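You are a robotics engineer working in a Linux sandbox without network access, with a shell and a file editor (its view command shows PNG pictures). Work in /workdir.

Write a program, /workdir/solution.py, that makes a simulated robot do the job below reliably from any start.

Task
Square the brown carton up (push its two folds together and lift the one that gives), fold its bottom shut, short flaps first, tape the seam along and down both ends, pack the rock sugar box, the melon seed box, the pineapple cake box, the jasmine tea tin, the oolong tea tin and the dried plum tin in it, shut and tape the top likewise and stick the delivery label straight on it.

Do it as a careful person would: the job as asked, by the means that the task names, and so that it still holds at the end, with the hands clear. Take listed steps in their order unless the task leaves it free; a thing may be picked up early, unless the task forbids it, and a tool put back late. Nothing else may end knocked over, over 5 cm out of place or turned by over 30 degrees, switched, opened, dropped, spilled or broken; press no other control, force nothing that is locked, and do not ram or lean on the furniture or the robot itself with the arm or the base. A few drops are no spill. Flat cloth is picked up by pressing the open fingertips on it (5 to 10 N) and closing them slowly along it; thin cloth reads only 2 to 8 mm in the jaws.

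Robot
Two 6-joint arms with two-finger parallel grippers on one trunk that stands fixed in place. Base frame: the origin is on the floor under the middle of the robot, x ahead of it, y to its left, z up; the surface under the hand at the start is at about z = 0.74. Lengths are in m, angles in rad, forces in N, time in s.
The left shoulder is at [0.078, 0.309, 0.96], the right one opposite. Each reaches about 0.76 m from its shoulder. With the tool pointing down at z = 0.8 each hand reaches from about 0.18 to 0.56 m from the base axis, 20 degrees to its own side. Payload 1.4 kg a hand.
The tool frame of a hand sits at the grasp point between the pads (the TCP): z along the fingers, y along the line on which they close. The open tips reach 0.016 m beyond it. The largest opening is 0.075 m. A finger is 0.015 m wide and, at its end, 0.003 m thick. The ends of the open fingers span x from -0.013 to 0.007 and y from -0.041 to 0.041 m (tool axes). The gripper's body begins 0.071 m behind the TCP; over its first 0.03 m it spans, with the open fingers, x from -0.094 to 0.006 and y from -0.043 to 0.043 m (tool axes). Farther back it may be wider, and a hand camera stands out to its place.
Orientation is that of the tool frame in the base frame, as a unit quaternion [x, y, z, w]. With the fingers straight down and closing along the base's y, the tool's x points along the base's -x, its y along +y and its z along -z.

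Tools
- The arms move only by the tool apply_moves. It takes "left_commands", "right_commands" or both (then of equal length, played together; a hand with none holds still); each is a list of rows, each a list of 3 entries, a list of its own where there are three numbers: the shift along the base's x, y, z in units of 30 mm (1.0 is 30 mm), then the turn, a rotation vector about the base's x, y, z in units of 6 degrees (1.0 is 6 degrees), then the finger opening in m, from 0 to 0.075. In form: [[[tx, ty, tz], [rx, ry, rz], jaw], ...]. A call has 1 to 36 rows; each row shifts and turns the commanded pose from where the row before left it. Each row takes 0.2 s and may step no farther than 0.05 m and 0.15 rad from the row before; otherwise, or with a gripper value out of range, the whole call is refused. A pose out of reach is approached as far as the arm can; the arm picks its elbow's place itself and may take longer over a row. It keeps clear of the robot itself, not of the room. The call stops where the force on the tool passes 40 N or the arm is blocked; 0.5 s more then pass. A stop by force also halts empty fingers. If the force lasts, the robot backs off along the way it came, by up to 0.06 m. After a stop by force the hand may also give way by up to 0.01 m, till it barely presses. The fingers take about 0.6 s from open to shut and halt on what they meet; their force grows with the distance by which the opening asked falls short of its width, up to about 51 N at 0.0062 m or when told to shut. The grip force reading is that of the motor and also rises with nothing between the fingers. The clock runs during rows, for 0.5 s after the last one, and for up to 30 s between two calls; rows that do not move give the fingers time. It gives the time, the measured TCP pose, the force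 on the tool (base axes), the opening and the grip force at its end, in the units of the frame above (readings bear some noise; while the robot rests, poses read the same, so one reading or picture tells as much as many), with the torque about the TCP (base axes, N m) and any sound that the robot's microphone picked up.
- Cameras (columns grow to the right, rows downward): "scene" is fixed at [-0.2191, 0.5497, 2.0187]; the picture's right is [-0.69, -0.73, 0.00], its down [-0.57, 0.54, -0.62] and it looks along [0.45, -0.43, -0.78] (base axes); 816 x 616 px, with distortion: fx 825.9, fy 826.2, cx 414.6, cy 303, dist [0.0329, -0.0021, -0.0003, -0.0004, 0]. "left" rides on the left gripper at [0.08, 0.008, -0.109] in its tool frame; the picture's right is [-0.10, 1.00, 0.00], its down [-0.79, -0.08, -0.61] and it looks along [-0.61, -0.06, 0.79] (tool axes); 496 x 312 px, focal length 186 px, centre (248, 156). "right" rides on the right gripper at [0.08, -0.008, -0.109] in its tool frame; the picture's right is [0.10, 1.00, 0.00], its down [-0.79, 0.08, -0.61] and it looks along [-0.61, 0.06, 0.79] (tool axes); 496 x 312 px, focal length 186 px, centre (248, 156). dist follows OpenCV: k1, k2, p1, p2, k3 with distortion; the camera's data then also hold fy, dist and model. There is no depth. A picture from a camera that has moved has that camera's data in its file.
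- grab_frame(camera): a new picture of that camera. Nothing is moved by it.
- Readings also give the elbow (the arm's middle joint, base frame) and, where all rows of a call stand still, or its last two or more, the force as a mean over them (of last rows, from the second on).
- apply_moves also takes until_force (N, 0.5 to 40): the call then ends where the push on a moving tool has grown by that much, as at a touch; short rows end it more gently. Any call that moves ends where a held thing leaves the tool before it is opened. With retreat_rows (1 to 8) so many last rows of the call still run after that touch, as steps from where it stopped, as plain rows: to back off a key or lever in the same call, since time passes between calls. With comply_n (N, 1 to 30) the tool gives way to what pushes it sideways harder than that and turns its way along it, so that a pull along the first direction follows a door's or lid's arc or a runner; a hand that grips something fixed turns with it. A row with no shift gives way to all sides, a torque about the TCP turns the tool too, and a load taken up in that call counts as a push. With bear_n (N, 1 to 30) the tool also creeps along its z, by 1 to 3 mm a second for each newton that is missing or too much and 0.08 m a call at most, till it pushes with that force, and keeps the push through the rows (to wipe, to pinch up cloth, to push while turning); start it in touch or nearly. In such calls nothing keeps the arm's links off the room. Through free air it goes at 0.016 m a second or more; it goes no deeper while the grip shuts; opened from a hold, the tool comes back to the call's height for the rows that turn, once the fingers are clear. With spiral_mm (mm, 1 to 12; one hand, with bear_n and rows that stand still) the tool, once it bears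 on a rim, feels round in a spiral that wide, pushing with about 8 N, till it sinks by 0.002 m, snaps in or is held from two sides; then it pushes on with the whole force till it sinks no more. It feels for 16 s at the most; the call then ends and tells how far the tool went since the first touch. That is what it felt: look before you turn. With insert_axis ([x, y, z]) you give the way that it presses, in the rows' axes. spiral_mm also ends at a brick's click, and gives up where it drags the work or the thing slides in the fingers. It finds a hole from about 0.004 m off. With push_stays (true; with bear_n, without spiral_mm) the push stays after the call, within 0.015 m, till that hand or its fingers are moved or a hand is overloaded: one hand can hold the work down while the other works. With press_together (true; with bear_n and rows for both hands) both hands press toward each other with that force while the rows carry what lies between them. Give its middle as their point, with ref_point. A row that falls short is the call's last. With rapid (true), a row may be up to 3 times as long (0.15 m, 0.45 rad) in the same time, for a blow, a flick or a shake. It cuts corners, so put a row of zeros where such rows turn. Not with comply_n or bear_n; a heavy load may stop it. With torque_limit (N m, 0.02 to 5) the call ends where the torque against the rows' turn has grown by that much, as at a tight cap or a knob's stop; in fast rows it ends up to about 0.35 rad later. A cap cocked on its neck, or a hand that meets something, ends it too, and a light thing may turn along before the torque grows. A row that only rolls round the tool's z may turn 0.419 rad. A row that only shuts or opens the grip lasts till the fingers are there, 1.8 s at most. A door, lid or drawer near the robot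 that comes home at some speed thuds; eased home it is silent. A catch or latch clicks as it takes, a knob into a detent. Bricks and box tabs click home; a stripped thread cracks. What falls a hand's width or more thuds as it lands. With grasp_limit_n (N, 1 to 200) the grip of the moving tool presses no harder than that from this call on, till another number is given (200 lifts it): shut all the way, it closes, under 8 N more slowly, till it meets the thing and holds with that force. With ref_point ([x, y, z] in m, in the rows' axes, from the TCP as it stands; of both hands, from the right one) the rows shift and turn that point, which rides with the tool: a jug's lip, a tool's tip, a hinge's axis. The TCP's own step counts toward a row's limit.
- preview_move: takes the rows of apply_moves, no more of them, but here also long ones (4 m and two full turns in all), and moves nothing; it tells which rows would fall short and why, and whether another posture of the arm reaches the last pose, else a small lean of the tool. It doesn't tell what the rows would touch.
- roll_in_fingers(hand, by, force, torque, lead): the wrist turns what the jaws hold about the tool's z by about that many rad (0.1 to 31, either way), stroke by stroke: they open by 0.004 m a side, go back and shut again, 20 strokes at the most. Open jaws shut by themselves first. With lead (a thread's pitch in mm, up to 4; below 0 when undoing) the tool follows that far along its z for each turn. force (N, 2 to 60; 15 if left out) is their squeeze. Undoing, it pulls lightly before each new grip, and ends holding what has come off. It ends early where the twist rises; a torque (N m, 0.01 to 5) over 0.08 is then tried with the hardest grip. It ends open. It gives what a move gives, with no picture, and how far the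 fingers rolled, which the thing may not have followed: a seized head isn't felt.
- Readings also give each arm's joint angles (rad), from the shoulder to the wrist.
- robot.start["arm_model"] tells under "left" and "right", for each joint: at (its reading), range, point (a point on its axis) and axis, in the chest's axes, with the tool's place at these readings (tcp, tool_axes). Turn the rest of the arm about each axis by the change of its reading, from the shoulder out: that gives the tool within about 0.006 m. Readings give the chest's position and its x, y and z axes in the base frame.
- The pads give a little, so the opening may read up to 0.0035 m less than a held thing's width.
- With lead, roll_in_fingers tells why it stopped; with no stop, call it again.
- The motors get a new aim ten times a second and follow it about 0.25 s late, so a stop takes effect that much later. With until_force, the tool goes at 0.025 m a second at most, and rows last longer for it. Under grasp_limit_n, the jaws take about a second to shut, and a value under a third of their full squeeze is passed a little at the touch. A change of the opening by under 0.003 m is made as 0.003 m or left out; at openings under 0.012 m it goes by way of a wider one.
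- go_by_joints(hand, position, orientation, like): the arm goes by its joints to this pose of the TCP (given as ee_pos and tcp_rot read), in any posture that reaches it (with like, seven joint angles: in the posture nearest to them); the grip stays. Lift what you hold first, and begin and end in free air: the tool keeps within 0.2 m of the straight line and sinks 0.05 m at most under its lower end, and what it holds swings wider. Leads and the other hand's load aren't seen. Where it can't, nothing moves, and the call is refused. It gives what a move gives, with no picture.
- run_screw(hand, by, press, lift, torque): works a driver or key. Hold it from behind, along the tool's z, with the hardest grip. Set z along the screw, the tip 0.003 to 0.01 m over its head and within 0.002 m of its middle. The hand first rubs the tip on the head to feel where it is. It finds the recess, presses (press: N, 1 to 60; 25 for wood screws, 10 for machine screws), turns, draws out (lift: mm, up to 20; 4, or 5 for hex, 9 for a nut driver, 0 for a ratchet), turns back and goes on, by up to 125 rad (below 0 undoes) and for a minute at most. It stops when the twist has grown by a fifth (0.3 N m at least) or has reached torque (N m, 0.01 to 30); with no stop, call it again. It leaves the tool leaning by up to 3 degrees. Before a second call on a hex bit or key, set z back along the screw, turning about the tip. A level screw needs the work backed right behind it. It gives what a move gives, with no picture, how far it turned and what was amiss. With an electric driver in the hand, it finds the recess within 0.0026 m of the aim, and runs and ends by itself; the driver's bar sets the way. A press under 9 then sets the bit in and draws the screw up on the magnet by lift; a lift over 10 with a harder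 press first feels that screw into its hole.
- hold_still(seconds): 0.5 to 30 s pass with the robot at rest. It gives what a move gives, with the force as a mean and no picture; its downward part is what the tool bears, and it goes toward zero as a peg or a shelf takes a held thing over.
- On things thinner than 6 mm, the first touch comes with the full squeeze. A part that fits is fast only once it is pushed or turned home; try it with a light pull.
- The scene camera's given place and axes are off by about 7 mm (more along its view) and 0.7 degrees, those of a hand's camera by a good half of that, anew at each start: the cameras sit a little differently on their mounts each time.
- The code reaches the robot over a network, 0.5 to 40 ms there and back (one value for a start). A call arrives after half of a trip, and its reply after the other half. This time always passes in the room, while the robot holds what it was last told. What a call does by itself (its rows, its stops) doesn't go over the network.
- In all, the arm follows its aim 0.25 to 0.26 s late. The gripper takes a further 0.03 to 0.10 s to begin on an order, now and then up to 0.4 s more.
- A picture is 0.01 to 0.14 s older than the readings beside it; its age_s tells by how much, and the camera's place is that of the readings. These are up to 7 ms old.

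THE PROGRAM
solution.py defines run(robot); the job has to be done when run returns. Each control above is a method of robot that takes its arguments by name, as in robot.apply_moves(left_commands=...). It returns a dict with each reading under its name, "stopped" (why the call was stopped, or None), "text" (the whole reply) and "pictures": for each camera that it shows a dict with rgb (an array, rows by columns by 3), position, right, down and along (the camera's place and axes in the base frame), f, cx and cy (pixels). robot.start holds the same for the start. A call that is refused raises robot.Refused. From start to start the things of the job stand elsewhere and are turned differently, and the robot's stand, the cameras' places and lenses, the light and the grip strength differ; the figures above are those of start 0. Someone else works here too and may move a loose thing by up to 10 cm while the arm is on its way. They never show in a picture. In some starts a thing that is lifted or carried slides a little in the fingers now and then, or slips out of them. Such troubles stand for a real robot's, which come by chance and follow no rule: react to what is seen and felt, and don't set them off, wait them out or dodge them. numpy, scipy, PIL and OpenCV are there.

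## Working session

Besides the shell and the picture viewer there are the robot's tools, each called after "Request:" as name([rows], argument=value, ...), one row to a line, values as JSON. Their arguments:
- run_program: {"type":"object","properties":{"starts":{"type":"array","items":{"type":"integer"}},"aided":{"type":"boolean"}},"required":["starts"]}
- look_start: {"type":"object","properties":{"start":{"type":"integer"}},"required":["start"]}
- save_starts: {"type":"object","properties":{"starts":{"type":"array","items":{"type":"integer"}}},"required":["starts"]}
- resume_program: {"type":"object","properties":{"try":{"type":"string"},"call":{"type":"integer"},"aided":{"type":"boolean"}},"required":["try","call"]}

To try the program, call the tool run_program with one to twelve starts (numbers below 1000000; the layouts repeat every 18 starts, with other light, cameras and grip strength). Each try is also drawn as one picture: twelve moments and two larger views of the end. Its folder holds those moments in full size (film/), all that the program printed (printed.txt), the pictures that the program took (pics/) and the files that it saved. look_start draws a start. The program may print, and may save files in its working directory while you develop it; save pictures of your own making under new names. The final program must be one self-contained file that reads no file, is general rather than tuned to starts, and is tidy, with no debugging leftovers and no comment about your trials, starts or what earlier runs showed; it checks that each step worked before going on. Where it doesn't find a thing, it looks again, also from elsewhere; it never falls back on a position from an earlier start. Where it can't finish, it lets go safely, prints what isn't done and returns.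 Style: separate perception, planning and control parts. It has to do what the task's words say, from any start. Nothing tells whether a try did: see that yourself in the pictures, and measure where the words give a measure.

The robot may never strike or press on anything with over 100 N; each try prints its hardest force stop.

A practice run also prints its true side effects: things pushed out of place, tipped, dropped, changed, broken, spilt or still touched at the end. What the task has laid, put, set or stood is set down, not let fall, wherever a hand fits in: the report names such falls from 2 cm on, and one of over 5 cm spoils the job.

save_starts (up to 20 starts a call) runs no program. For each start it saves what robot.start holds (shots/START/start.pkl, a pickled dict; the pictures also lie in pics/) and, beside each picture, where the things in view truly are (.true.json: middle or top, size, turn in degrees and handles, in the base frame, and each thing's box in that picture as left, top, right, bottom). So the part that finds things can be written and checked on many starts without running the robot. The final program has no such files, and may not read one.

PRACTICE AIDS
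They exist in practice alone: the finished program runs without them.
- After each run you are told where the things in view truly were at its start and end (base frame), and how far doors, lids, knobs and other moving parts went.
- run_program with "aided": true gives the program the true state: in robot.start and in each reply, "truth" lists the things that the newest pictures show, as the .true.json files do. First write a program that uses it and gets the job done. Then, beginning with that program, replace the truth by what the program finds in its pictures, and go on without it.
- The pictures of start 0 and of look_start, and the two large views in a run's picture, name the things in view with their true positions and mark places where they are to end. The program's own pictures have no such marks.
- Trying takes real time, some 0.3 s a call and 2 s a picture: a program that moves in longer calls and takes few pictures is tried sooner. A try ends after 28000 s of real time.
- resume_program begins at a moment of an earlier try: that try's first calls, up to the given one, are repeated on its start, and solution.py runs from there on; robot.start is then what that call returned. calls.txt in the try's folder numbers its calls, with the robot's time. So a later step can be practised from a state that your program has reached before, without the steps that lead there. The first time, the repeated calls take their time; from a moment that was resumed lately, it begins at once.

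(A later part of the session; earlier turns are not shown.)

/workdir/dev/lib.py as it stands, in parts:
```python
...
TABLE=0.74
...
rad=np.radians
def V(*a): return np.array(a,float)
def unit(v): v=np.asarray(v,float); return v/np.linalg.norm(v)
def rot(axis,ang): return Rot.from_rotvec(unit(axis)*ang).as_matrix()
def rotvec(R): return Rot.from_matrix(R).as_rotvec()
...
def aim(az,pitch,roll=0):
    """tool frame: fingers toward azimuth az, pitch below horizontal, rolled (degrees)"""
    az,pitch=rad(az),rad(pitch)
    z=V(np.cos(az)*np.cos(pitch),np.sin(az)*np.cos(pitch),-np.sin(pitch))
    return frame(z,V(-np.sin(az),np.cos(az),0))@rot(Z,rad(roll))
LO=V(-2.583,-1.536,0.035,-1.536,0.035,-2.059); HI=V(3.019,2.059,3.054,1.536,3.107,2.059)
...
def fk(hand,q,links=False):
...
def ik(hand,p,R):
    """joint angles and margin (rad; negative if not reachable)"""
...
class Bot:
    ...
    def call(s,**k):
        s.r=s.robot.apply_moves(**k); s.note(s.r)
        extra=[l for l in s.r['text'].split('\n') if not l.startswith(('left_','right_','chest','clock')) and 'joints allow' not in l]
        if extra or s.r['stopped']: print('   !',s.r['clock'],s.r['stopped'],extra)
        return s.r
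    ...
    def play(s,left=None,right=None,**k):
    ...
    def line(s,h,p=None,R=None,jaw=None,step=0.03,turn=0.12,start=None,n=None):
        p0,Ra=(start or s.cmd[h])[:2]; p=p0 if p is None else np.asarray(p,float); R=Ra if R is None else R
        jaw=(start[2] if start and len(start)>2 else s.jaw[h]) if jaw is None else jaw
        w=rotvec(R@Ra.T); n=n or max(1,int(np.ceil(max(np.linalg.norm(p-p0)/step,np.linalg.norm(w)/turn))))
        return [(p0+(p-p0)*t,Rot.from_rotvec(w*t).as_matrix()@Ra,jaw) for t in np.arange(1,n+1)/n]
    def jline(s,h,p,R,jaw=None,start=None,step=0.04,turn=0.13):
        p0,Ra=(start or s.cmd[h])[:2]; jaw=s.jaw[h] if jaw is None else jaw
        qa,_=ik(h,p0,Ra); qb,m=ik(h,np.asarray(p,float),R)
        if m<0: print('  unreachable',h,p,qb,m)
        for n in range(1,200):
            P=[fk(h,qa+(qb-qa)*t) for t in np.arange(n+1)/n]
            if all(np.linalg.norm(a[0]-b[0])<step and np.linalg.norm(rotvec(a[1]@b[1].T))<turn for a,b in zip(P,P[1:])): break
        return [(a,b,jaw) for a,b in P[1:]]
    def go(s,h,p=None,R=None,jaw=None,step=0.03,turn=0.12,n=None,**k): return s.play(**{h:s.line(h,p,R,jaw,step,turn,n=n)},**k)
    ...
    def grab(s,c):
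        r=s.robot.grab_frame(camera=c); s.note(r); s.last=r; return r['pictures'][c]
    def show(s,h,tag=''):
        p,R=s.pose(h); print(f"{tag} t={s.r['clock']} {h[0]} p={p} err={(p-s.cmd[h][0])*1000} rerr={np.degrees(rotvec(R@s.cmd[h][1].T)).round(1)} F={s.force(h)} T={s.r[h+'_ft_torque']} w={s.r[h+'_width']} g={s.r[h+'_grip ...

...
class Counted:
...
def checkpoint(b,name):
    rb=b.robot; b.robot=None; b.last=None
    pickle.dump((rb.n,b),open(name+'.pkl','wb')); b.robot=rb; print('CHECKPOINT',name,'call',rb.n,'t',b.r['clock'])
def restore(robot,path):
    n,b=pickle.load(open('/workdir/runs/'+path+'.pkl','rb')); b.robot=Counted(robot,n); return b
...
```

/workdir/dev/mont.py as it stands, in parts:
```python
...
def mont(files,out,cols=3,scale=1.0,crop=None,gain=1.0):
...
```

Request:
resume_program(try="005_start3", call=44, aided=true)

```text
start 3: the program ran to its end; ended at 87 s after 36 calls; force stops 0; side effects: tea carton left is still touched; tea carton left top is still touched; tp gun is still touched; picture: runs/006_start3/film.png
truly, at the start (base frame, m): brown carton middle [0.397, -0.243, 0.742], turned -83.0 degrees; rock sugar box middle [0.328, 0.072, 0.758], turned -166.0 degrees; brown carton inside top [0.353, -0.249, 0.818], turned -83.0 degrees; melon seed box middle [0.606, 0.113, 0.759], turned 10.0 degrees; pineapple cake box middle [0.278, 0.156, 0.755], turned 96.0 degrees; jasmine tea tin middle [0.472, 0.11, 0.76], turned -86.0 degrees; oolong tea tin middle [0.4, -0.057, 0.76], turned 161.0 degrees; dried plum tin middle [0.507, 0.021, 0.757], turned -114.0 degrees; delivery label middle [0.669, -0.084, 0.815], turned -70.0 degrees; brown carton left bottom flap middle [0.308, -0.219, 0.748],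 turned to 0.0 degrees (shut 90.0, open 0.0); brown carton front bottom flap middle [0.309, -0.254, 0.742], turned to 0.0 degrees (shut 90.0, open 0.0); brown carton left wall middle [0.392, -0.209, 0.748], turned to 2.0 degrees (shut 90.0, open 0.0); brown carton back bottom flap middle [0.327, -0.403, 0.751], turned to 0.0 degrees (shut 90.0, open 0.0); brown carton left top flap middle [0.477, -0.198, 0.748], turned to 0.0 degrees (shut 90.0, open 0.0); brown carton front top flap middle [0.485, -0.233, 0.742], turned to 0.0 degrees (shut 90.0, open 0.0); brown carton back wall middle [0.415, -0.392, 0.751], turned to 178.0 degrees (shut 90.0, open 0.0)
truly, at the end (base frame, m): brown carton middle [0.399, -0.248, 0.742], turned -83.0 degrees; rock sugar box middle [0.328, 0.072, 0.758], turned -166.0 degrees; brown carton inside top [0.354, -0.254, 0.818], turned -83.0 degrees; melon seed box middle [0.606, 0.113, 0.759], turned 10.0 degrees; pineapple cake box middle [0.278, 0.156, 0.755], turned 96.0 degrees; jasmine tea tin middle [0.472, 0.11, 0.76], turned -86.0 degrees; oolong tea tin middle [0.4, -0.057, 0.76], turned 161.0 degrees; dried plum tin middle [0.507, 0.021, 0.757], turned -114.0 degrees; delivery label middle [0.669, -0.084, 0.815], turned -70.0 degrees; brown carton left top flap middle [0.479, -0.204, 0.748], turned to 0.3 degrees (shut 90.0, open 0.0); brown carton left wall middle [0.395, -0.214, 0.748], turned to 2.0 degrees (shut 90.0, open 0.0); red tape gun middle [0.433, -0.317, 1.008], turned -77.0 degrees; brown carton front top flap middle [0.487, -0.238, 0.742], turned to 0.0 degrees (shut 90.0, open 0.0); brown carton left bottom flap middle [0.31, -0.223, 0.748], turned to 0.0 degrees (shut 90.0, open 0.0); brown carton front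 bottom flap middle [0.311, -0.259, 0.742], turned to 0.0 degrees (shut 90.0, open 0.0); brown carton back top flap middle [0.504, -0.387, 0.751], turned to 0.0 degrees (shut 90.0, open 0.0)
truly, parts that move: brown carton left bottom flap turns from 90 (shut) to 0 (open) degrees: 0 at the start, 0 to 0 on the way, 0 at the end; brown carton front bottom flap turns from 90 (shut) to 0 (open) degrees: 0 at the start, 0 to 0 on the way, 0 at the end; brown carton left wall turns from 90 (shut) to 0 (open) degrees: 2 at the start, 2 to 2 on the way, 2 at the end; brown carton back bottom flap turns from 90 (shut) to 0 (open) degrees: 0 at the start, 0 to 0 on the way, 0 at the end; brown carton left top flap turns from 90 (shut) to 0 (open) degrees: 0 at the start, 0 to 0.3 on the way, 0.3 at the end; brown carton front top flap turns from 90 (shut) to 0 (open) degrees: 0 at the start, 0 to 0 on the way, 0 at the end; brown carton back wall turns from 90 (shut) to 0 (open) degrees: 178 at the start, 178 to 178 on the way, 178 at the end; brown carton back top flap turns from 90 (shut) to 0 (open) degrees: 0 at the start, 0 to 0 on the way, 0 at the end
 t=57.8 r p=[ 0.4662 -0.4198  1.0055] err=[ -6.9465   2.6749 -33.8984] rerr=[ 4.2  7.  -0.7] F=[ 1.6 -0.1 -3.4] T=[0.13, 0.04, 0.01] w=0.0218 g=51.4
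 t=60.9 l p=[ 0.4408 -0.1823  0.7777] err=[ 10.8 -12.3  32.7] rerr=[-2.9 -2.1 -0.5] F=[0.  1.3 6.8] T=[-0.02, 0.17, -0.1] w=0.075 g=0.0
[ 0.47  -0.42   0.784] 80 t=63.1 r p=[ 0.4657 -0.4187  0.9781] err=[ -7.4465   3.7749 -31.2984] rerr=[ 4.3  6.5 -0.5] F=[-0.04 -0.32 -3.82] T=[0.12, 0.04, 0.02] w=0.0218 g=51.2
[0.457, -0.441, 0.942] [0.399, -0.248, 0.742]
[ 0.47  -0.42   0.764] 80 t=65.3 r p=[ 0.4657 -0.419   0.9588] err=[ -7.4465   3.4749 -30.5984] rerr=[ 4.3  6.5 -0.4] F=[-0.02 -0.02 -3.4 ] T=[0.1, 0.04, 0.02] w=0.0218 g=50.7
[ 0.47  -0.42   0.744] 80 t=67.4 r p=[ 0.467  -0.4188  0.9472] err=[ -6.1465   3.6749 -22.1984] rerr=[ 3.3  4.8 -0.4] F=[-0.15 -0.4  -2.11] T=[0.1, 0.03, 0.01] w=0.0218 g=51.1
[ 0.47  -0.42   0.724] 80 t=69.5 r p=[ 0.4727 -0.4223  0.9467] err=[-0.4465  0.1749 -2.6984] rerr=[ 1.1  1.1 -0.2] F=[ 0.27 -0.03  0.41] T=[0.11, 0.02, 0.02] w=0.0218 g=50.8
[0.468, -0.447, 0.914] [0.399, -0.248, 0.742]
[ 0.4661 -0.4004  0.724 ] 80 t=71.5 r p=[ 0.468  -0.4038  0.9464] err=[-1.2241 -0.9367 -2.9984] rerr=[ 1.   0.9 -0.3] F=[ 0.4  -0.72 -0.39] T=[0.02, 0.02, 0.02] w=0.0218 g=50.9
[ 0.4602 -0.371   0.724 ] 80 t=73.5 r p=[ 0.4621 -0.3744  0.9459] err=[-1.2407 -0.9542 -3.4984] rerr=[ 1.2  1.2 -0.4] F=[ 0.48 -0.55 -0.2 ] T=[0.07, 0.04, 0.01] w=0.0218 g=51.1
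[ 0.4543 -0.3416  0.724 ] 80 t=75.8 r p=[ 0.4567 -0.345   0.9457] err=[-0.7572 -0.9716 -3.6984] rerr=[ 1.   1.2 -0.3] F=[ 0.52 -0.65 -0.91] T=[0.09, 0.0, 0.01] w=0.0218 g=51.1
[ 0.4465 -0.3023  0.724 ] 80 t=78.1 r p=[ 0.4491 -0.3073  0.9454] err=[-0.5125 -2.4948 -3.9984] rerr=[ 0.8  1.  -0.5] F=[ 0.09 -0.51 -0.16] T=[0.09, 0.05, 0.0] w=0.0218 g=51.2
CHECKPOINT a call 70 t 78.9
[ 0.4465 -0.3023  0.764 ] 80 t=81.4 r p=[ 0.4361 -0.3021  0.9487] err=[-13.5125   2.7052 -40.6984] rerr=[ 1.7  8.4 -0.1] F=[-0.1  -0.11 -4.72] T=[0.13, 0.01, 0.03] w=0.0218 g=51.1
[ 0.4445 -0.2925  0.804 ] 80 t=83.9 r p=[ 0.4364 -0.295   0.9855] err=[-11.2514  -0.0006 -43.8984] rerr=[ 1.6  8.3 -0.1] F=[-0.12 -0.46 -4.37] T=[0.12, 0.0, -0.02] w=0.0218 g=51.5
[0.429, -0.319, 0.95] [0.399, -0.248, 0.742]
[ 0.4445 -0.2925  0.864 ] 80 t=86.9 r p=[ 0.4398 -0.2939  1.0434] err=[ -7.8514   1.0994 -45.9984] rerr=[ 1.5  8.4 -0.2] F=[ 0.17  0.04 -4.47] T=[0.14, 0.0, -0.02] w=0.0218 g=50.9
[0.433, -0.317, 1.008] [0.399, -0.248, 0.742]
```

```bash
cd /workdir; python3 dev/mont.py $(ls runs/006_start3/pics/*_left.png | grep -v 000_|tail -4) $(ls runs/006_start3/pics/*_scene.png | tail -2)  -c 3 -s 1.3 -k 350,130,816,440
```

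```text
(no output)
```

View /workdir/v/a.png

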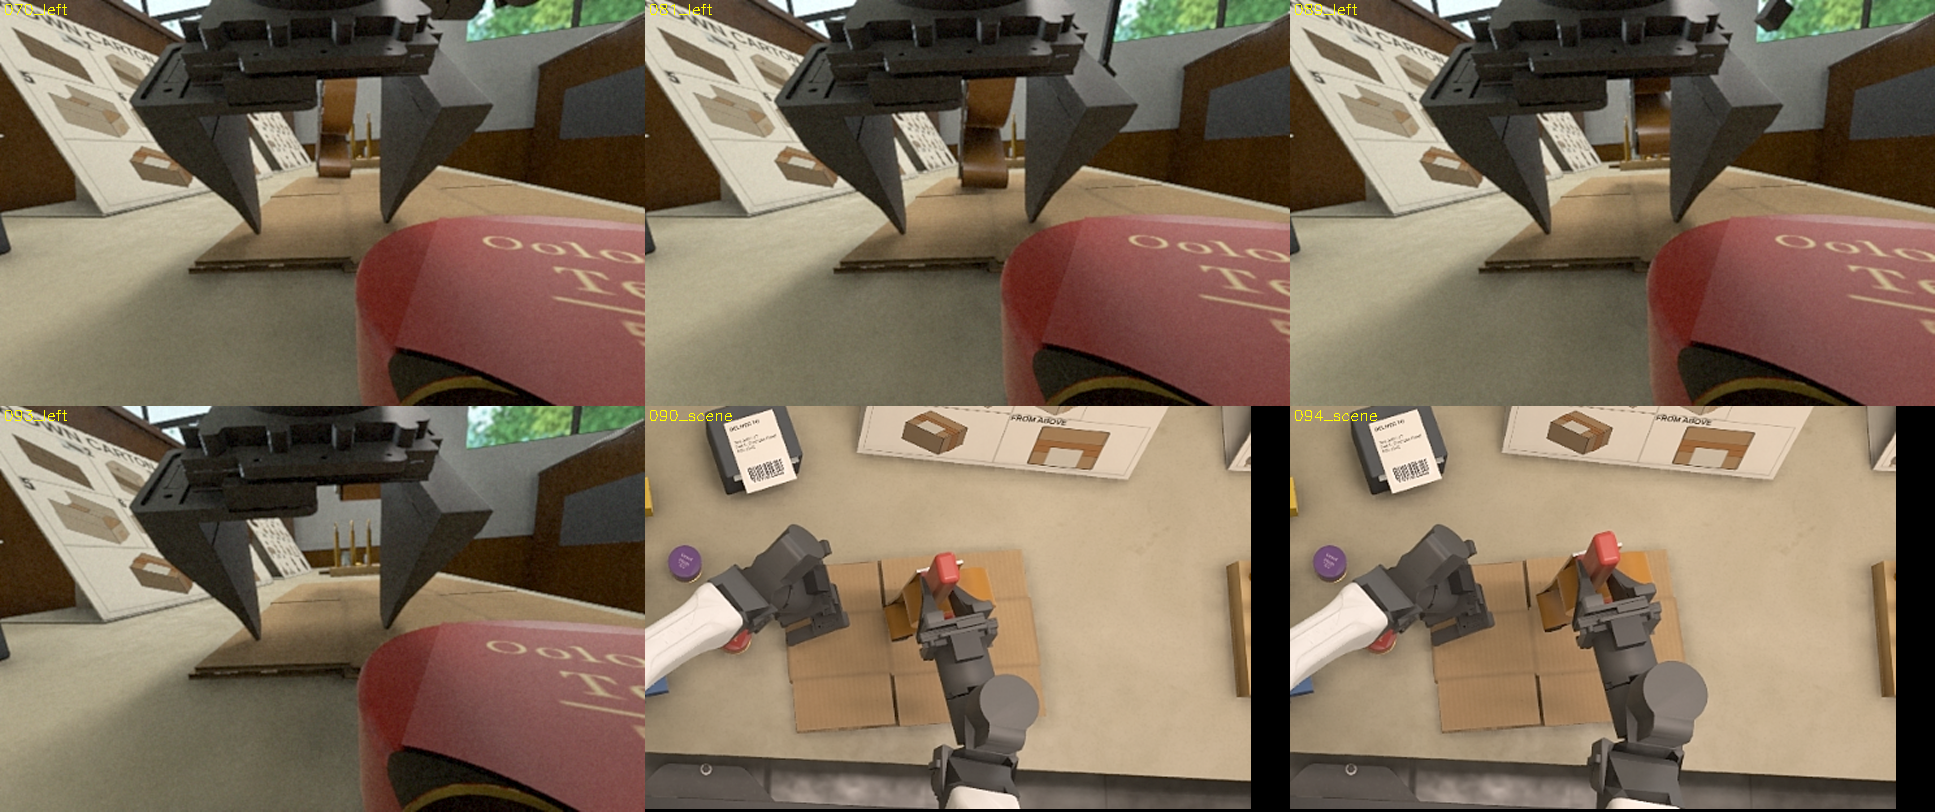

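```bash
cd /workdir; cat > solution.py <<'E'
import sys; sys.path.insert(0,'/workdir/dev')
from lib import *
def gun_R(t,phi):
    f=rad(phi); u=-(np.cos(f)*t+np.sin(f)*Z); w=np.cross(Z,t); return np.column_stack([u,np.cross(w,u),w])
def run(robot):
    b=restore(robot,'006_start3/a'); pg,Rg=b.pg,b.Rg; h='right'
    t=unit(V(-0.2,1,0))
    def at(r,phi,lean=0): G=rot(t,rad(lean))@gun_R(t,phi); return r+G@pg+V(0,0,0.04),G@Rg
    r0=V(0.47,-0.42,0.764)
    def st(r,phi,pic=False,lean=0,step=0.01):
        b.go(h,*at(r,phi,lean),step=step,turn=0.06); b.go(h,n=2); b.show(h,f'{r[1:]} {phi}')
        if pic: b.grab('left'); print(b.truth['red tape gun']['tilt'],b.truth['brown carton']['centre'])
    st(r0+0.05*Z,80,step=0.03)
    st(r0-0.10*Z,80,1,lean=18)
    for s in (0.04,0.10): st(r0-0.10*Z+s*t,80,lean=18)
    st(r0+0.10*t+0.06*Z,80,1)
    b.grab('scene')
E
```

```text
(no output)
```

Request:
resume_program(try="006_start3", call=70, aided=true)

```text
start 3: the program ran to its end; ended at 97 s after 13 calls; force stops 0; side effects: tea carton left is still touched; tea carton left top is still touched; tp gun is still touched; picture: runs/007_start3/film.png
truly, at the start (base frame, m): brown carton middle [0.397, -0.243, 0.742], turned -83.0 degrees; rock sugar box middle [0.328, 0.072, 0.758], turned -166.0 degrees; brown carton inside top [0.353, -0.249, 0.818], turned -83.0 degrees; melon seed box middle [0.606, 0.113, 0.759], turned 10.0 degrees; pineapple cake box middle [0.278, 0.156, 0.755], turned 96.0 degrees; jasmine tea tin middle [0.472, 0.11, 0.76], turned -86.0 degrees; oolong tea tin middle [0.4, -0.057, 0.76], turned 161.0 degrees; dried plum tin middle [0.507, 0.021, 0.757], turned -114.0 degrees; delivery label middle [0.669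, -0.084, 0.815], turned -70.0 degrees; brown carton left bottom flap middle [0.308, -0.219, 0.748], turned to 0.0 degrees (shut 90.0, open 0.0); brown carton front bottom flap middle [0.309, -0.254, 0.742], turned to 0.0 degrees (shut 90.0, open 0.0); brown carton left wall middle [0.392, -0.209, 0.748], turned to 2.0 degrees (shut 90.0, open 0.0); brown carton back bottom flap middle [0.327, -0.403, 0.751], turned to 0.0 degrees (shut 90.0, open 0.0); brown carton left top flap middle [0.477, -0.198, 0.748], turned to 0.0 degrees (shut 90.0, open 0.0); brown carton front top flap middle [0.485, -0.233, 0.742], turned to 0.0 degrees (shut 90.0, open 0.0); brown carton back wall middle [0.415, -0.392, 0.751], turned to 178.0 degrees (shut 90.0, open 0.0)
truly, at the end (base frame, m): brown carton middle [0.399, -0.249, 0.742], turned -83.0 degrees; rock sugar box middle [0.328, 0.072, 0.758], turned -166.0 degrees; brown carton inside top [0.355, -0.254, 0.818], turned -83.0 degrees; melon seed box middle [0.606, 0.113, 0.759], turned 10.0 degrees; pineapple cake box middle [0.278, 0.156, 0.755], turned 96.0 degrees; jasmine tea tin middle [0.472, 0.11, 0.76], turned -86.0 degrees; oolong tea tin middle [0.4, -0.057, 0.76], turned 161.0 degrees; dried plum tin middle [0.507, 0.021, 0.757], turned -114.0 degrees; delivery label middle [0.669, -0.084, 0.815], turned -70.0 degrees; brown carton left top flap middle [0.479, -0.204, 0.748], turned to 0.3 degrees (shut 90.0, open 0.0); brown carton left wall middle [0.395, -0.214, 0.748], turned to 2.0 degrees (shut 90.0, open 0.0); red tape gun middle [0.436, -0.343, 0.971], turned -73.0 degrees; brown carton front top flap middle [0.487, -0.238, 0.742], turned to 0.0 degrees (shut 90.0, open 0.0); brown carton left bottom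 flap middle [0.31, -0.223, 0.748], turned to 0.0 degrees (shut 90.0, open 0.0); brown carton front bottom flap middle [0.311, -0.259, 0.742], turned to 0.0 degrees (shut 90.0, open 0.0); brown carton back top flap middle [0.504, -0.387, 0.751], turned to 0.5 degrees (shut 90.0, open 0.0)
truly, parts that move: brown carton left bottom flap turns from 90 (shut) to 0 (open) degrees: 0 at the start, 0 to 0 on the way, 0 at the end; brown carton front bottom flap turns from 90 (shut) to 0 (open) degrees: 0 at the start, 0 to 0 on the way, 0 at the end; brown carton left wall turns from 90 (shut) to 0 (open) degrees: 2 at the start, 2 to 2 on the way, 2 at the end; brown carton back bottom flap turns from 90 (shut) to 0 (open) degrees: 0 at the start, 0 to 0 on the way, 0 at the end; brown carton left top flap turns from 90 (shut) to 0 (open) degrees: 0 at the start, 0 to 0.3 on the way, 0.3 at the end; brown carton front top flap turns from 90 (shut) to 0 (open) degrees: 0 at the start, 0 to 0.1 on the way, 0 at the end; brown carton back wall turns from 90 (shut) to 0 (open) degrees: 178 at the start, 178 to 178 on the way, 178 at the end; brown carton back top flap turns from 90 (shut) to 0 (open) degrees: 0 at the start, 0 to 0.6 on the way, 0.5 at the end
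[-0.42   0.814] 80 t=81.6 r p=[ 0.4643 -0.4169  1.0066] err=[ -8.8465   5.5749 -32.7984] rerr=[ 3.8  6.2 -0.5] F=[-0.09  0.36 -3.95] T=[0.08, -0.01, -0.01] w=0.0218 g=51.2
[-0.42   0.664] 80 t=86.5 r p=[ 0.5494 -0.4171  0.9407] err=[20.1996 -5.8359 61.179 ] rerr=[ -4.6 -11.4   1. ] F=[-1.14  0.4   7.52] T=[-0.1, 0.29, -0.01] w=0.0218 g=51.5
90 [0.399, -0.248, 0.742]
[-0.3808  0.664 ] 80 t=89.0 r p=[ 0.5461 -0.3865  0.9389] err=[ 24.7443 -14.4591  59.379 ] rerr=[ -6.6 -12.7  -0.3] F=[ 1.15 -1.34  5.85] T=[-0.41, -0.03, 0.07] w=0.0218 g=50.5
[-0.3219  0.664 ] 80 t=91.7 r p=[ 0.5356 -0.3242  0.9405] err=[ 26.0112 -10.994   60.979 ] rerr=[ -4.3 -13.3  -0.4] F=[ 1.22 -1.35  5.68] T=[-0.35, -0.06, 0.03] w=0.0218 g=50.8
[-0.3219  0.824 ] 80 t=96.8 r p=[ 0.4436 -0.3209  1.0066] err=[ -9.9349   3.5168 -42.7984] rerr=[ 2.3  8.  -0.2] F=[ 0.37  0.23 -4.32] T=[0.09, 0.03, 0.0] w=0.0218 g=51.3
90 [0.399, -0.249, 0.742]
```

```bash
cd /workdir; python3 dev/mont.py $(ls runs/007_start3/pics/*_left.png | tail -2) $(ls runs/007_start3/pics/*_scene.png | tail -1)  -c 3 -s 1.3 -k 350,130,816,440
```

```text
(no output)
```

View /workdir/v/a.png

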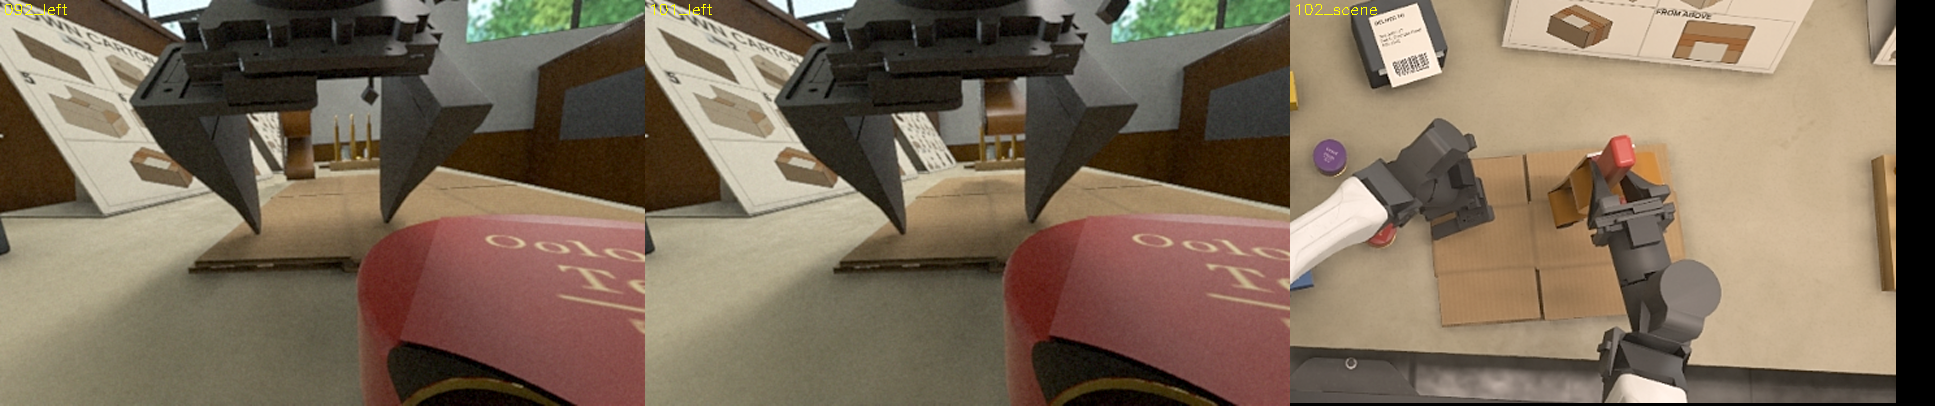

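```bash
cd /workdir; cat > solution.py <<'E'
import sys; sys.path.insert(0,'/workdir/dev')
from lib import *
def gun_R(t,phi):
    f=rad(phi); u=-(np.cos(f)*t+np.sin(f)*Z); w=np.cross(Z,t); return np.column_stack([u,np.cross(w,u),w])
def run(robot):
    b=restore(robot,'006_start3/a'); pg,Rg=b.pg,b.Rg; h='right'
    t=unit(V(-0.2,1,0))
    def at(r,phi,lean=0): G=rot(t,rad(lean))@gun_R(t,phi); return r+G@pg+V(0,0,0.04),G@Rg
    r0=V(0.47,-0.44,0.764)
    def st(r,phi,pic=False,lean=0,step=0.01,show=True):
        b.go(h,*at(r,phi,lean),step=step,turn=0.08)
        if show: b.go(h,n=2); b.show(h,f'{r[1:]} {phi}')
        if pic: b.grab('left'); print(b.truth['red tape gun']['tilt'],b.truth['brown carton']['centre'])
    for phi in (45,115,130):
        st(r0+0.05*Z,phi,step=0.03,show=False)
        st(r0-0.08*Z,phi,0,lean=14)
        st(r0-0.08*Z+0.07*t,phi,lean=14,pic=1)
        st(r0+0.07*t+0.05*Z,phi,1)
    b.grab('scene')
E
```

```text
(no output)
```

Request:
resume_program(try="006_start3", call=70, aided=true)

```text
start 3: the program ran to its end; ended at 122 s after 28 calls; force stops 0; side effects: tea carton left is still touched; tea carton left top is still touched; tp gun is still touched; picture: runs/008_start3/film.png
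truly, at the start (base frame, m): brown carton middle [0.397, -0.243, 0.742], turned -83.0 degrees; rock sugar box middle [0.328, 0.072, 0.758], turned -166.0 degrees; brown carton inside top [0.353, -0.249, 0.818], turned -83.0 degrees; melon seed box middle [0.606, 0.113, 0.759], turned 10.0 degrees; pineapple cake box middle [0.278, 0.156, 0.755], turned 96.0 degrees; jasmine tea tin middle [0.472, 0.11, 0.76], turned -86.0 degrees; oolong tea tin middle [0.4, -0.057, 0.76], turned 161.0 degrees; dried plum tin middle [0.507, 0.021, 0.757], turned -114.0 degrees; delivery label middle [0.669, -0.084, 0.815], turned -70.0 degrees; brown carton left bottom flap middle [0.308, -0.219, 0.748], turned to 0.0 degrees (shut 90.0, open 0.0); brown carton front bottom flap middle [0.309, -0.254, 0.742], turned to 0.0 degrees (shut 90.0, open 0.0); brown carton left wall middle [0.392, -0.209, 0.748], turned to 2.0 degrees (shut 90.0, open 0.0); brown carton back bottom flap middle [0.327, -0.403, 0.751], turned to 0.0 degrees (shut 90.0, open 0.0); brown carton left top flap middle [0.477, -0.198, 0.748], turned to 0.0 degrees (shut 90.0, open 0.0); brown carton front top flap middle [0.485, -0.233, 0.742], turned to 0.0 degrees (shut 90.0, open 0.0); brown carton back wall middle [0.415, -0.392, 0.751], turned to 178.0 degrees (shut 90.0, open 0.0)
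truly, at the end (base frame, m): brown carton middle [0.399, -0.249, 0.742], turned -83.0 degrees; rock sugar box middle [0.328, 0.072, 0.758], turned -166.0 degrees; brown carton inside top [0.355, -0.254, 0.818], turned -83.0 degrees; melon seed box middle [0.606, 0.113, 0.759], turned 10.0 degrees; pineapple cake box middle [0.278, 0.156, 0.755], turned 96.0 degrees; jasmine tea tin middle [0.472, 0.11, 0.76], turned -86.0 degrees; oolong tea tin middle [0.4, -0.057, 0.76], turned 161.0 degrees; dried plum tin middle [0.507, 0.021, 0.757], turned -114.0 degrees; delivery label middle [0.669, -0.084, 0.815], turned -70.0 degrees; brown carton left top flap middle [0.48, -0.204, 0.748], turned to 0.3 degrees (shut 90.0, open 0.0); brown carton left wall middle [0.395, -0.214, 0.748], turned to 2.0 degrees (shut 90.0, open 0.0); red tape gun middle [0.464, -0.488, 0.908], turned 97.0 degrees; brown carton front top flap middle [0.487, -0.239, 0.742], turned to 0.0 degrees (shut 90.0, open 0.0); brown carton left bottom flap middle [0.311, -0.224, 0.748], turned to 0.0 degrees (shut 90.0, open 0.0); brown carton front bottom flap middle [0.311, -0.259, 0.742], turned to -0.0 degrees (shut 90.0, open 0.0); brown carton back top flap middle [0.505, -0.388, 0.751], turned to 0.5 degrees (shut 90.0, open 0.0)
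truly, parts that move: brown carton left bottom flap turns from 90 (shut) to 0 (open) degrees: 0 at the start, 0 to 0 on the way, 0 at the end; brown carton front bottom flap turns from 90 (shut) to 0 (open) degrees: 0 at the start, 0 to 0 on the way, -0 at the end; brown carton left wall turns from 90 (shut) to 0 (open) degrees: 2 at the start, 2 to 2 on the way, 2 at the end; brown carton back bottom flap turns from 90 (shut) to 0 (open) degrees: 0 at the start, 0 to 0 on the way, 0 at the end; brown carton left top flap turns from 90 (shut) to 0 (open) degrees: 0 at the start, 0 to 0.3 on the way, 0.3 at the end; brown carton front top flap turns from 90 (shut) to 0 (open) degrees: 0 at the start, 0 to 0.1 on the way, 0 at the end; brown carton back wall turns from 90 (shut) to 0 (open) degrees: 178 at the start, 178 to 178 on the way, 178 at the end; brown carton back top flap turns from 90 (shut) to 0 (open) degrees: 0 at the start, 0 to 0.5 on the way, 0.5 at the end
[-0.44   0.684] 45 t=85.7 r p=[ 0.4944 -0.3349  0.8959] err=[ 5.851  -4.5132 23.4766] rerr=[-3.1 -5.5  0.4] F=[-0.53  0.3   2.2 ] T=[-0.44, -0.15, -0.01] w=0.0218 g=51.1
[-0.3714  0.684 ] 45 t=88.7 r p=[ 0.484  -0.2663  0.8971] err=[ 9.1791 -4.5538 24.6766] rerr=[-3.3 -5.6 -0.1] F=[ 0.6  -0.39  1.9 ] T=[-0.55, -0.26, 0.02] w=0.0218 g=50.6
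88 [0.399, -0.248, 0.742]
[-0.3714  0.814 ] 45 t=93.3 r p=[ 0.4296 -0.2676  0.9662] err=[ -8.8554   1.4193 -41.4154] rerr=[1.  8.5 0.3] F=[ 0.51  0.04 -4.31] T=[0.26, 0.1, -0.03] w=0.0218 g=51.1
89 [0.399, -0.248, 0.742]
[-0.44   0.684] 115 t=101.3 r p=[ 0.532  -0.5339  0.9045] err=[ 2.5693  5.2028 35.4647] rerr=[ 5.5 -2.1  0.9] F=[-0.52 -0.81  9.6 ] T=[1.27, 0.33, 0.04] w=0.0219 g=51.1
[-0.3714  0.684 ] 115 t=104.2 r p=[ 0.5251 -0.4743  0.9079] err=[ 9.3974 -3.8379 38.8647] rerr=[ 3.7 -4.7 -0.7] F=[ 0.14 -1.92  9.13] T=[1.27, 0.16, 0.04] w=0.0219 g=51.1
88 [0.399, -0.249, 0.742]
[-0.3714  0.814 ] 115 t=108.5 r p=[ 0.4761 -0.4756  0.9795] err=[ -4.0654   1.9696 -24.6236] rerr=[ 2.4  4.2 -0.2] F=[ 0.52 -0.27 -4.16] T=[-0.08, 0.04, 0.0] w=0.0218 g=50.2
93 [0.399, -0.249, 0.742]
[-0.44   0.684] 130 t=114.2 r p=[ 0.5303 -0.5747  0.871 ] err=[ 1.8722  0.4458 34.2596] rerr=[ 5.8 -1.6  0.2] F=[-0.99 -1.15  8.24] T=[1.11, 0.23, 0.08] w=0.0218 g=51.6
[-0.3714  0.684 ] 130 t=117.3 r p=[ 0.5275 -0.5147  0.8802] err=[12.8003 -8.1948 43.4596] rerr=[ 2.6 -5.  -0.5] F=[ 0.24 -1.64 10.07] T=[1.14, 0.06, 0.02] w=0.0218 g=50.8
87 [0.399, -0.249, 0.742]
[-0.3714  0.814 ] 130 t=121.6 r p=[ 0.4848 -0.5096  0.9502] err=[ -2.2582   2.4335 -20.6401] rerr=[ 1.8  3.2 -0.3] F=[ 0.31 -0.31 -4.6 ] T=[-0.16, -0.02, -0.01] w=0.0218 g=51.1
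92 [0.399, -0.249, 0.742]
```

```bash
cd /workdir; python3 dev/mont.py $(ls runs/008_start3/pics/*_left.png | tail -6) $(ls runs/008_start3/pics/*_scene.png | tail -1)  -c 4 -s 1 -k 350,130,816,440
```

```text
(no output)
```

View /workdir/v/a.png

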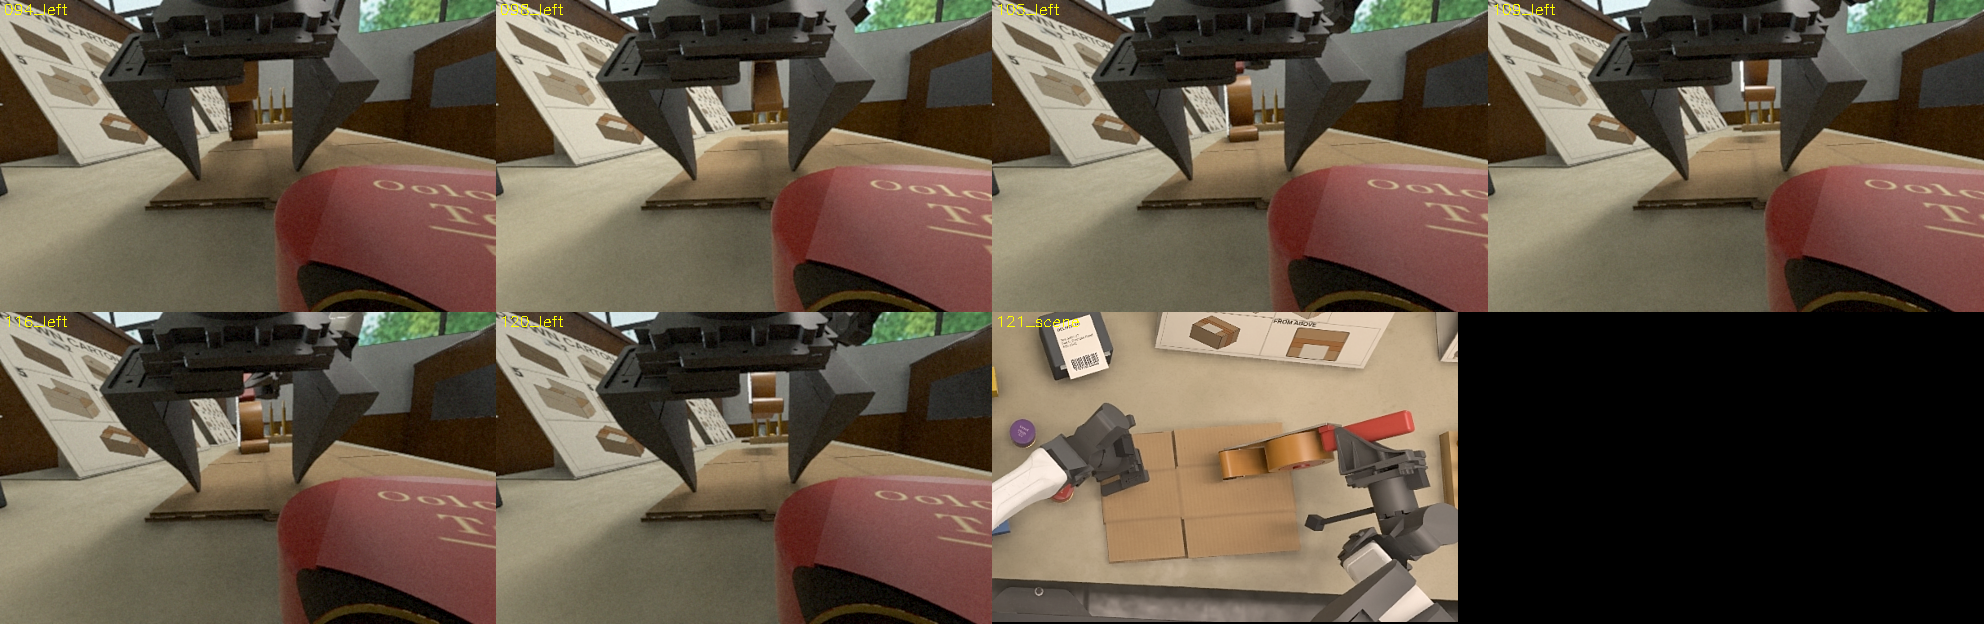

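```bash
cd /workdir
cat >> dev/lib.py <<'E'
KQ=V(80,80,80,10,10,10)
def jac(h,q):
    p,R=fk(h,q); J=np.zeros((6,6))
    for i in range(6):
        d=np.zeros(6); d[i]=1e-5; p2,R2=fk(h,q+d); J[:3,i]=(p2-p)/1e-5; J[3:,i]=rotvec(R2@R.T)/1e-5
    return J
def press(h,p,R,F=V(0,0,0),at=None,T=V(0,0,0)):
    """command that holds the tool at p,R while it pushes with F at the point at"""
    q,m=ik(h,p,R); T=T+(np.cross(at-p,F) if at is not None else 0)
    qc=q+jac(h,q).T@np.r_[F,T]/KQ
    if m<0 or (qc<LO).any() or (qc>HI).any(): print('  press: limit',h,p,qc.round(2),round(m,2))
    return fk(h,np.clip(qc,LO+0.01,HI-0.01))
TIP=V(-0.003,0,0.016)
def tip(h,t,R,F=V(0,0,0),jaw=0): return (*press(h,t-R@TIP,R,F,t),jaw)
def dense(b,h,keys,step=0.02,turn=0.1,n=None):
    out=[]; cur=(*b.cmd[h],b.jaw[h])
    for k in keys: out+=b.line(h,k[0],k[1],k[2],step,turn,start=cur,n=n); cur=k
    return out
def cart(b):
    t=b.truth; s=''
    for k,v in t.items():
        if k.startswith('brown carton ') and 'now' in v: s+=' '+''.join(w[0] for w in k.split()[2:]).upper()+('k' if 'back' in k else '')+f"={v['now']:.0f}"
    c=t['brown carton']; print('   carton',c['centre'],c['yaw'],c['tilt'],s)
E
cat > solution.py <<'E'
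import sys; sys.path.insert(0,'/workdir/dev')
from lib import *
def run(robot):
    b=Bot(Counted(robot)); c=b.truth['brown carton']; yaw=c['yaw']
    e=V(np.cos(rad(yaw)),np.sin(rad(yaw)),0); A=V(*c['centre'])-0.11*e; A[2]=TABLE; B=A+0.22*e; C=A+0.37*e
    RL=aim(yaw,50); RR=aim(yaw+180,75); J=0.05
    b.play(left=b.jline('left',A-0.03*e+0.1*Z,RL,J),right=b.jline('right',C+0.03*e+0.1*Z,RR,J))
    b.play(left=dense(b,'left',[tip('left',A-0.025*e,RL,-1*Z,J)]),right=dense(b,'right',[tip('right',C+0.025*e,RR,-1*Z,J)]))
    b.show('left'); b.show('right')
    F=8
    b.play(left=dense(b,'left',[tip('left',A-0.008*e,RL,-1*Z+F*e,J)],n=8),right=dense(b,'right',[tip('right',C+0.008*e,RR,-1*Z-F*e,J)],n=8))
    b.show('left'); b.show('right'); b.grab('scene'); b.grab('left'); b.grab('right'); cart(b)
    b.go('left',n=1); checkpoint(b,'a')
    for th in (8,16,30,45,60,75,90):
        Cp=B+0.15*(np.cos(rad(th))*e+np.sin(rad(th))*Z); d=unit(A-Cp); R=aim(yaw+180,75+th/6)
        b.play(left=dense(b,'left',[tip('left',A-0.008*e,RL,-1*Z+F*e*abs(d@e),J)],n=4),right=dense(b,'right',[tip('right',Cp+0.008*e-0.012*Z,R,F*d,J)],n=4))
        b.show('right',th); b.grab('scene'); cart(b)
E
```

```text
(no output)
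```

Request:
run_program(starts=[3], aided=true)

```text
start 3: the program ran to its end; ended at 19 s after 21 calls; force stops 0; side effects: tp oolong is still touched; picture: runs/009_start3/film.png
truly, at the start (base frame, m): brown carton middle [0.397, -0.243, 0.742], turned -83.0 degrees; rock sugar box middle [0.328, 0.072, 0.758], turned -166.0 degrees; brown carton inside top [0.353, -0.249, 0.818], turned -83.0 degrees; melon seed box middle [0.606, 0.113, 0.759], turned 10.0 degrees; pineapple cake box middle [0.278, 0.156, 0.755], turned 96.0 degrees; jasmine tea tin middle [0.472, 0.11, 0.76], turned -86.0 degrees; oolong tea tin middle [0.4, -0.057, 0.76], turned 161.0 degrees; dried plum tin middle [0.507, 0.021, 0.757], turned -114.0 degrees; delivery label middle [0.669, -0.084, 0.815], turned -70.0 degrees; brown carton left bottom flap middle [0.308, -0.219, 0.748], turned to 0.0 degrees (shut 90.0, open 0.0); brown carton front bottom flap middle [0.309, -0.254, 0.742], turned to 0.0 degrees (shut 90.0, open 0.0); brown carton left wall middle [0.392, -0.209, 0.748], turned to 2.0 degrees (shut 90.0, open 0.0); brown carton back bottom flap middle [0.327, -0.403, 0.751], turned to 0.0 degrees (shut 90.0, open 0.0); brown carton left top flap middle [0.477, -0.198, 0.748], turned to 0.0 degrees (shut 90.0, open 0.0); brown carton front top flap middle [0.485, -0.233, 0.742], turned to 0.0 degrees (shut 90.0, open 0.0); brown carton back wall middle [0.415, -0.392, 0.751], turned to 178.0 degrees (shut 90.0, open 0.0)
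truly, at the end (base frame, m): brown carton middle [0.426, -0.278, 0.755], turned -74.0 degrees; rock sugar box middle [0.328, 0.072, 0.758], turned -166.0 degrees; brown carton inside top [0.384, -0.296, 0.832], turned -74.0 degrees; melon seed box middle [0.606, 0.113, 0.759], turned 10.0 degrees; pineapple cake box middle [0.278, 0.156, 0.755], turned 96.0 degrees; jasmine tea tin middle [0.472, 0.11, 0.76], turned -86.0 degrees; oolong tea tin middle [0.405, -0.137, 0.76], turned 156.0 degrees; dried plum tin middle [0.507, 0.021, 0.757], turned -114.0 degrees; delivery label middle [0.669, -0.084, 0.815], turned -70.0 degrees; brown carton left top flap middle [0.498, -0.221, 0.764], turned to 0.2 degrees (shut 90.0, open 0.0); brown carton left wall middle [0.416, -0.245, 0.764], turned to 2.0 degrees (shut 90.0, open 0.0); brown carton front top flap middle [0.511, -0.254, 0.755], turned to -0.3 degrees (shut 90.0, open 0.0); brown carton left bottom flap middle [0.335, -0.268, 0.764], turned to 0.2 degrees (shut 90.0, open 0.0); brown carton front bottom flap middle [0.34, -0.302, 0.755], turned to -0.2 degrees (shut 90.0, open 0.0); brown carton back wall middle [0.467, -0.422, 0.754], turned to 178.0 degrees (shut 90.0, open 0.0); brown carton back bottom flap middle [0.382, -0.447, 0.753], turned to 0.6 degrees (shut 90.0, open 0.0)
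truly, parts that move: brown carton left bottom flap turns from 90 (shut) to 0 (open) degrees: 0 at the start, 0 to 0.2 on the way, 0.2 at the end; brown carton front bottom flap turns from 90 (shut) to 0 (open) degrees: 0 at the start, -0.2 to 0 on the way, -0.2 at the end; brown carton left wall turns from 90 (shut) to 0 (open) degrees: 2 at the start, 2 to 2.1 on the way, 2 at the end; brown carton back bottom flap turns from 90 (shut) to 0 (open) degrees: 0 at the start, 0 to 0.6 on the way, 0.6 at the end; brown carton left top flap turns from 90 (shut) to 0 (open) degrees: 0 at the start, 0 to 0.2 on the way, 0.2 at the end; brown carton front top flap turns from 90 (shut) to 0 (open) degrees: 0 at the start, -0.3 to 0 on the way, -0.3 at the end; brown carton back wall turns from 90 (shut) to 0 (open) degrees: 178 at the start, 178 to 178 on the way, 178 at the end; brown carton back top flap turns from 90 (shut) to 0 (open) degrees: 0 at the start, 0 to 0 on the way, 0 at the end
TF=0 BWk=178 BTFk=0 RW=2 RBF=-0
CHECKPOINT a call 7 t 9.0
  press: limit right [ 0.4303 -0.5142  0.7637] [-0.48  0.86  1.51  1.08  1.26 -2.22] -0.17
8 t=10.4 r p=[ 0.424  -0.5375  0.7623] err=[ 21.9781 -72.8768   3.7697] rerr=[-14.3  -5.3  -0.1] F=[ -0.7 -12.6  -0.9] T=[-0.09, -0.09, 0.34] w=0.05 g=0.1
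   carton [0.401, -0.273, 0.743] -84.0 1  LBF=0 FBF=0 LW=2 BBFk=0 LTF=0 FTF=0 BWk=178 BTFk=0 RW=2 RBF=-0
  press: limit right [ 0.4297 -0.5095  0.7843] [-0.47  0.8   1.53  1.09  1.28 -2.21] -0.15
16 t=11.8 r p=[ 0.427  -0.5363  0.7849] err=[ 24.4974 -75.5535   7.2634] rerr=[-14.2  -5.6  -0.6] F=[ -1.  -13.7   1.3] T=[-0.09, 0.01, 0.3] w=0.05 g=0.0
   carton [0.402, -0.273, 0.75] -84.0 4  LBF=0 FBF=0 LW=2 BBFk=0 LTF=0 FTF=0 BWk=178 BTFk=0 RW=2 RBF=-0
  press: limit right [ 0.4279 -0.4947  0.8182] [-0.42  0.69  1.58  1.12  1.3  -2.16] -0.1
30 t=13.2 r p=[ 0.4328 -0.5293  0.8241] err=[ 29.5364 -81.3072  15.0621] rerr=[-16.1  -6.8  -1. ] F=[  0.8 -13.6   2.2] T=[-0.13, 0.02, 0.32] w=0.05 g=0.1
   carton [0.404, -0.273, 0.761] -83.0 10  LBF=0 FBF=0 LW=2 BBFk=0 LTF=0 FTF=0 BWk=178 BTFk=0 RW=2 RBF=-0
  press: limit right [ 0.4249 -0.4704  0.8495] [-0.36  0.58  1.64  1.13  1.33 -2.09] -0.03
45 t=14.5 r p=[ 0.4375 -0.5168  0.8637] err=[ 33.2776 -90.3012  25.7206] rerr=[-18.7  -8.2  -1.9] F=[  1.7 -17.2   4.1] T=[-0.12, 0.1, 0.4] w=0.05 g=0.1
   carton [0.406, -0.271, 0.772] -82.0 16  LBF=0 FBF=0 LW=2 BBFk=0 LTF=0 FTF=0 BWk=178 BTFk=0 RW=2 RBF=-0
60 t=15.9 r p=[ 0.4454 -0.5008  0.9017] err=[  42.154  -102.3932   41.4619] rerr=[-21.7 -10.9  -1.9] F=[  0.3 -18.2   7.3] T=[-0.18, 0.11, 0.45] w=0.05 g=0.1
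   carton [0.409, -0.267, 0.783] -81.0 22  LBF=0 FBF=0 LW=2 BBFk=0 LTF=0 FTF=0 BWk=178 BTFk=0 RW=2 RBF=-0
75 t=17.3 r p=[ 0.4575 -0.4816  0.9379] err=[  56.8685 -116.051    63.7276] rerr=[-25.6 -15.1  -2.6] F=[  1.4 -21.6  11.1] T=[-0.26, 0.22, 0.61] w=0.0499 g=0.1
   carton [0.413, -0.262, 0.794] -78.0 28  LBF=0 FBF=0 LW=2 BBFk=0 LTF=0 FTF=0 BWk=178 BTFk=0 RW=2 RBF=-0
   ! 19.2 stopped in row 4 (right hand): the arm was blocked (hand on something outside); the commanded pose is now the measured one ['stops so far: 1', 'stopped in row 4 (right hand): the arm was blocked (hand on something outside); the commanded pose is now the measured one']
90 t=19.2 r p=[ 0.4808 -0.4586  0.9855] err=[0. 0. 0.] rerr=[0. 0. 0.] F=[-0.2  0.1  0.7] T=[0.05, 0.01, -0.01] w=0.05 g=0.2
   carton [0.426, -0.278, 0.757] -74.0 4  LBF=0 FBF=-0 LW=2 BBFk=0 LTF=0 FTF=-0 BWk=178 BTFk=0 RW=2 RBF=-0
```

```bash
cd /workdir; python3 dev/mont.py $(ls runs/009_start3/pics/*.png | grep -v 000_|head -11)  -c 4 -s 1 -k 300,140,796,452
```

```text
(no output)
```

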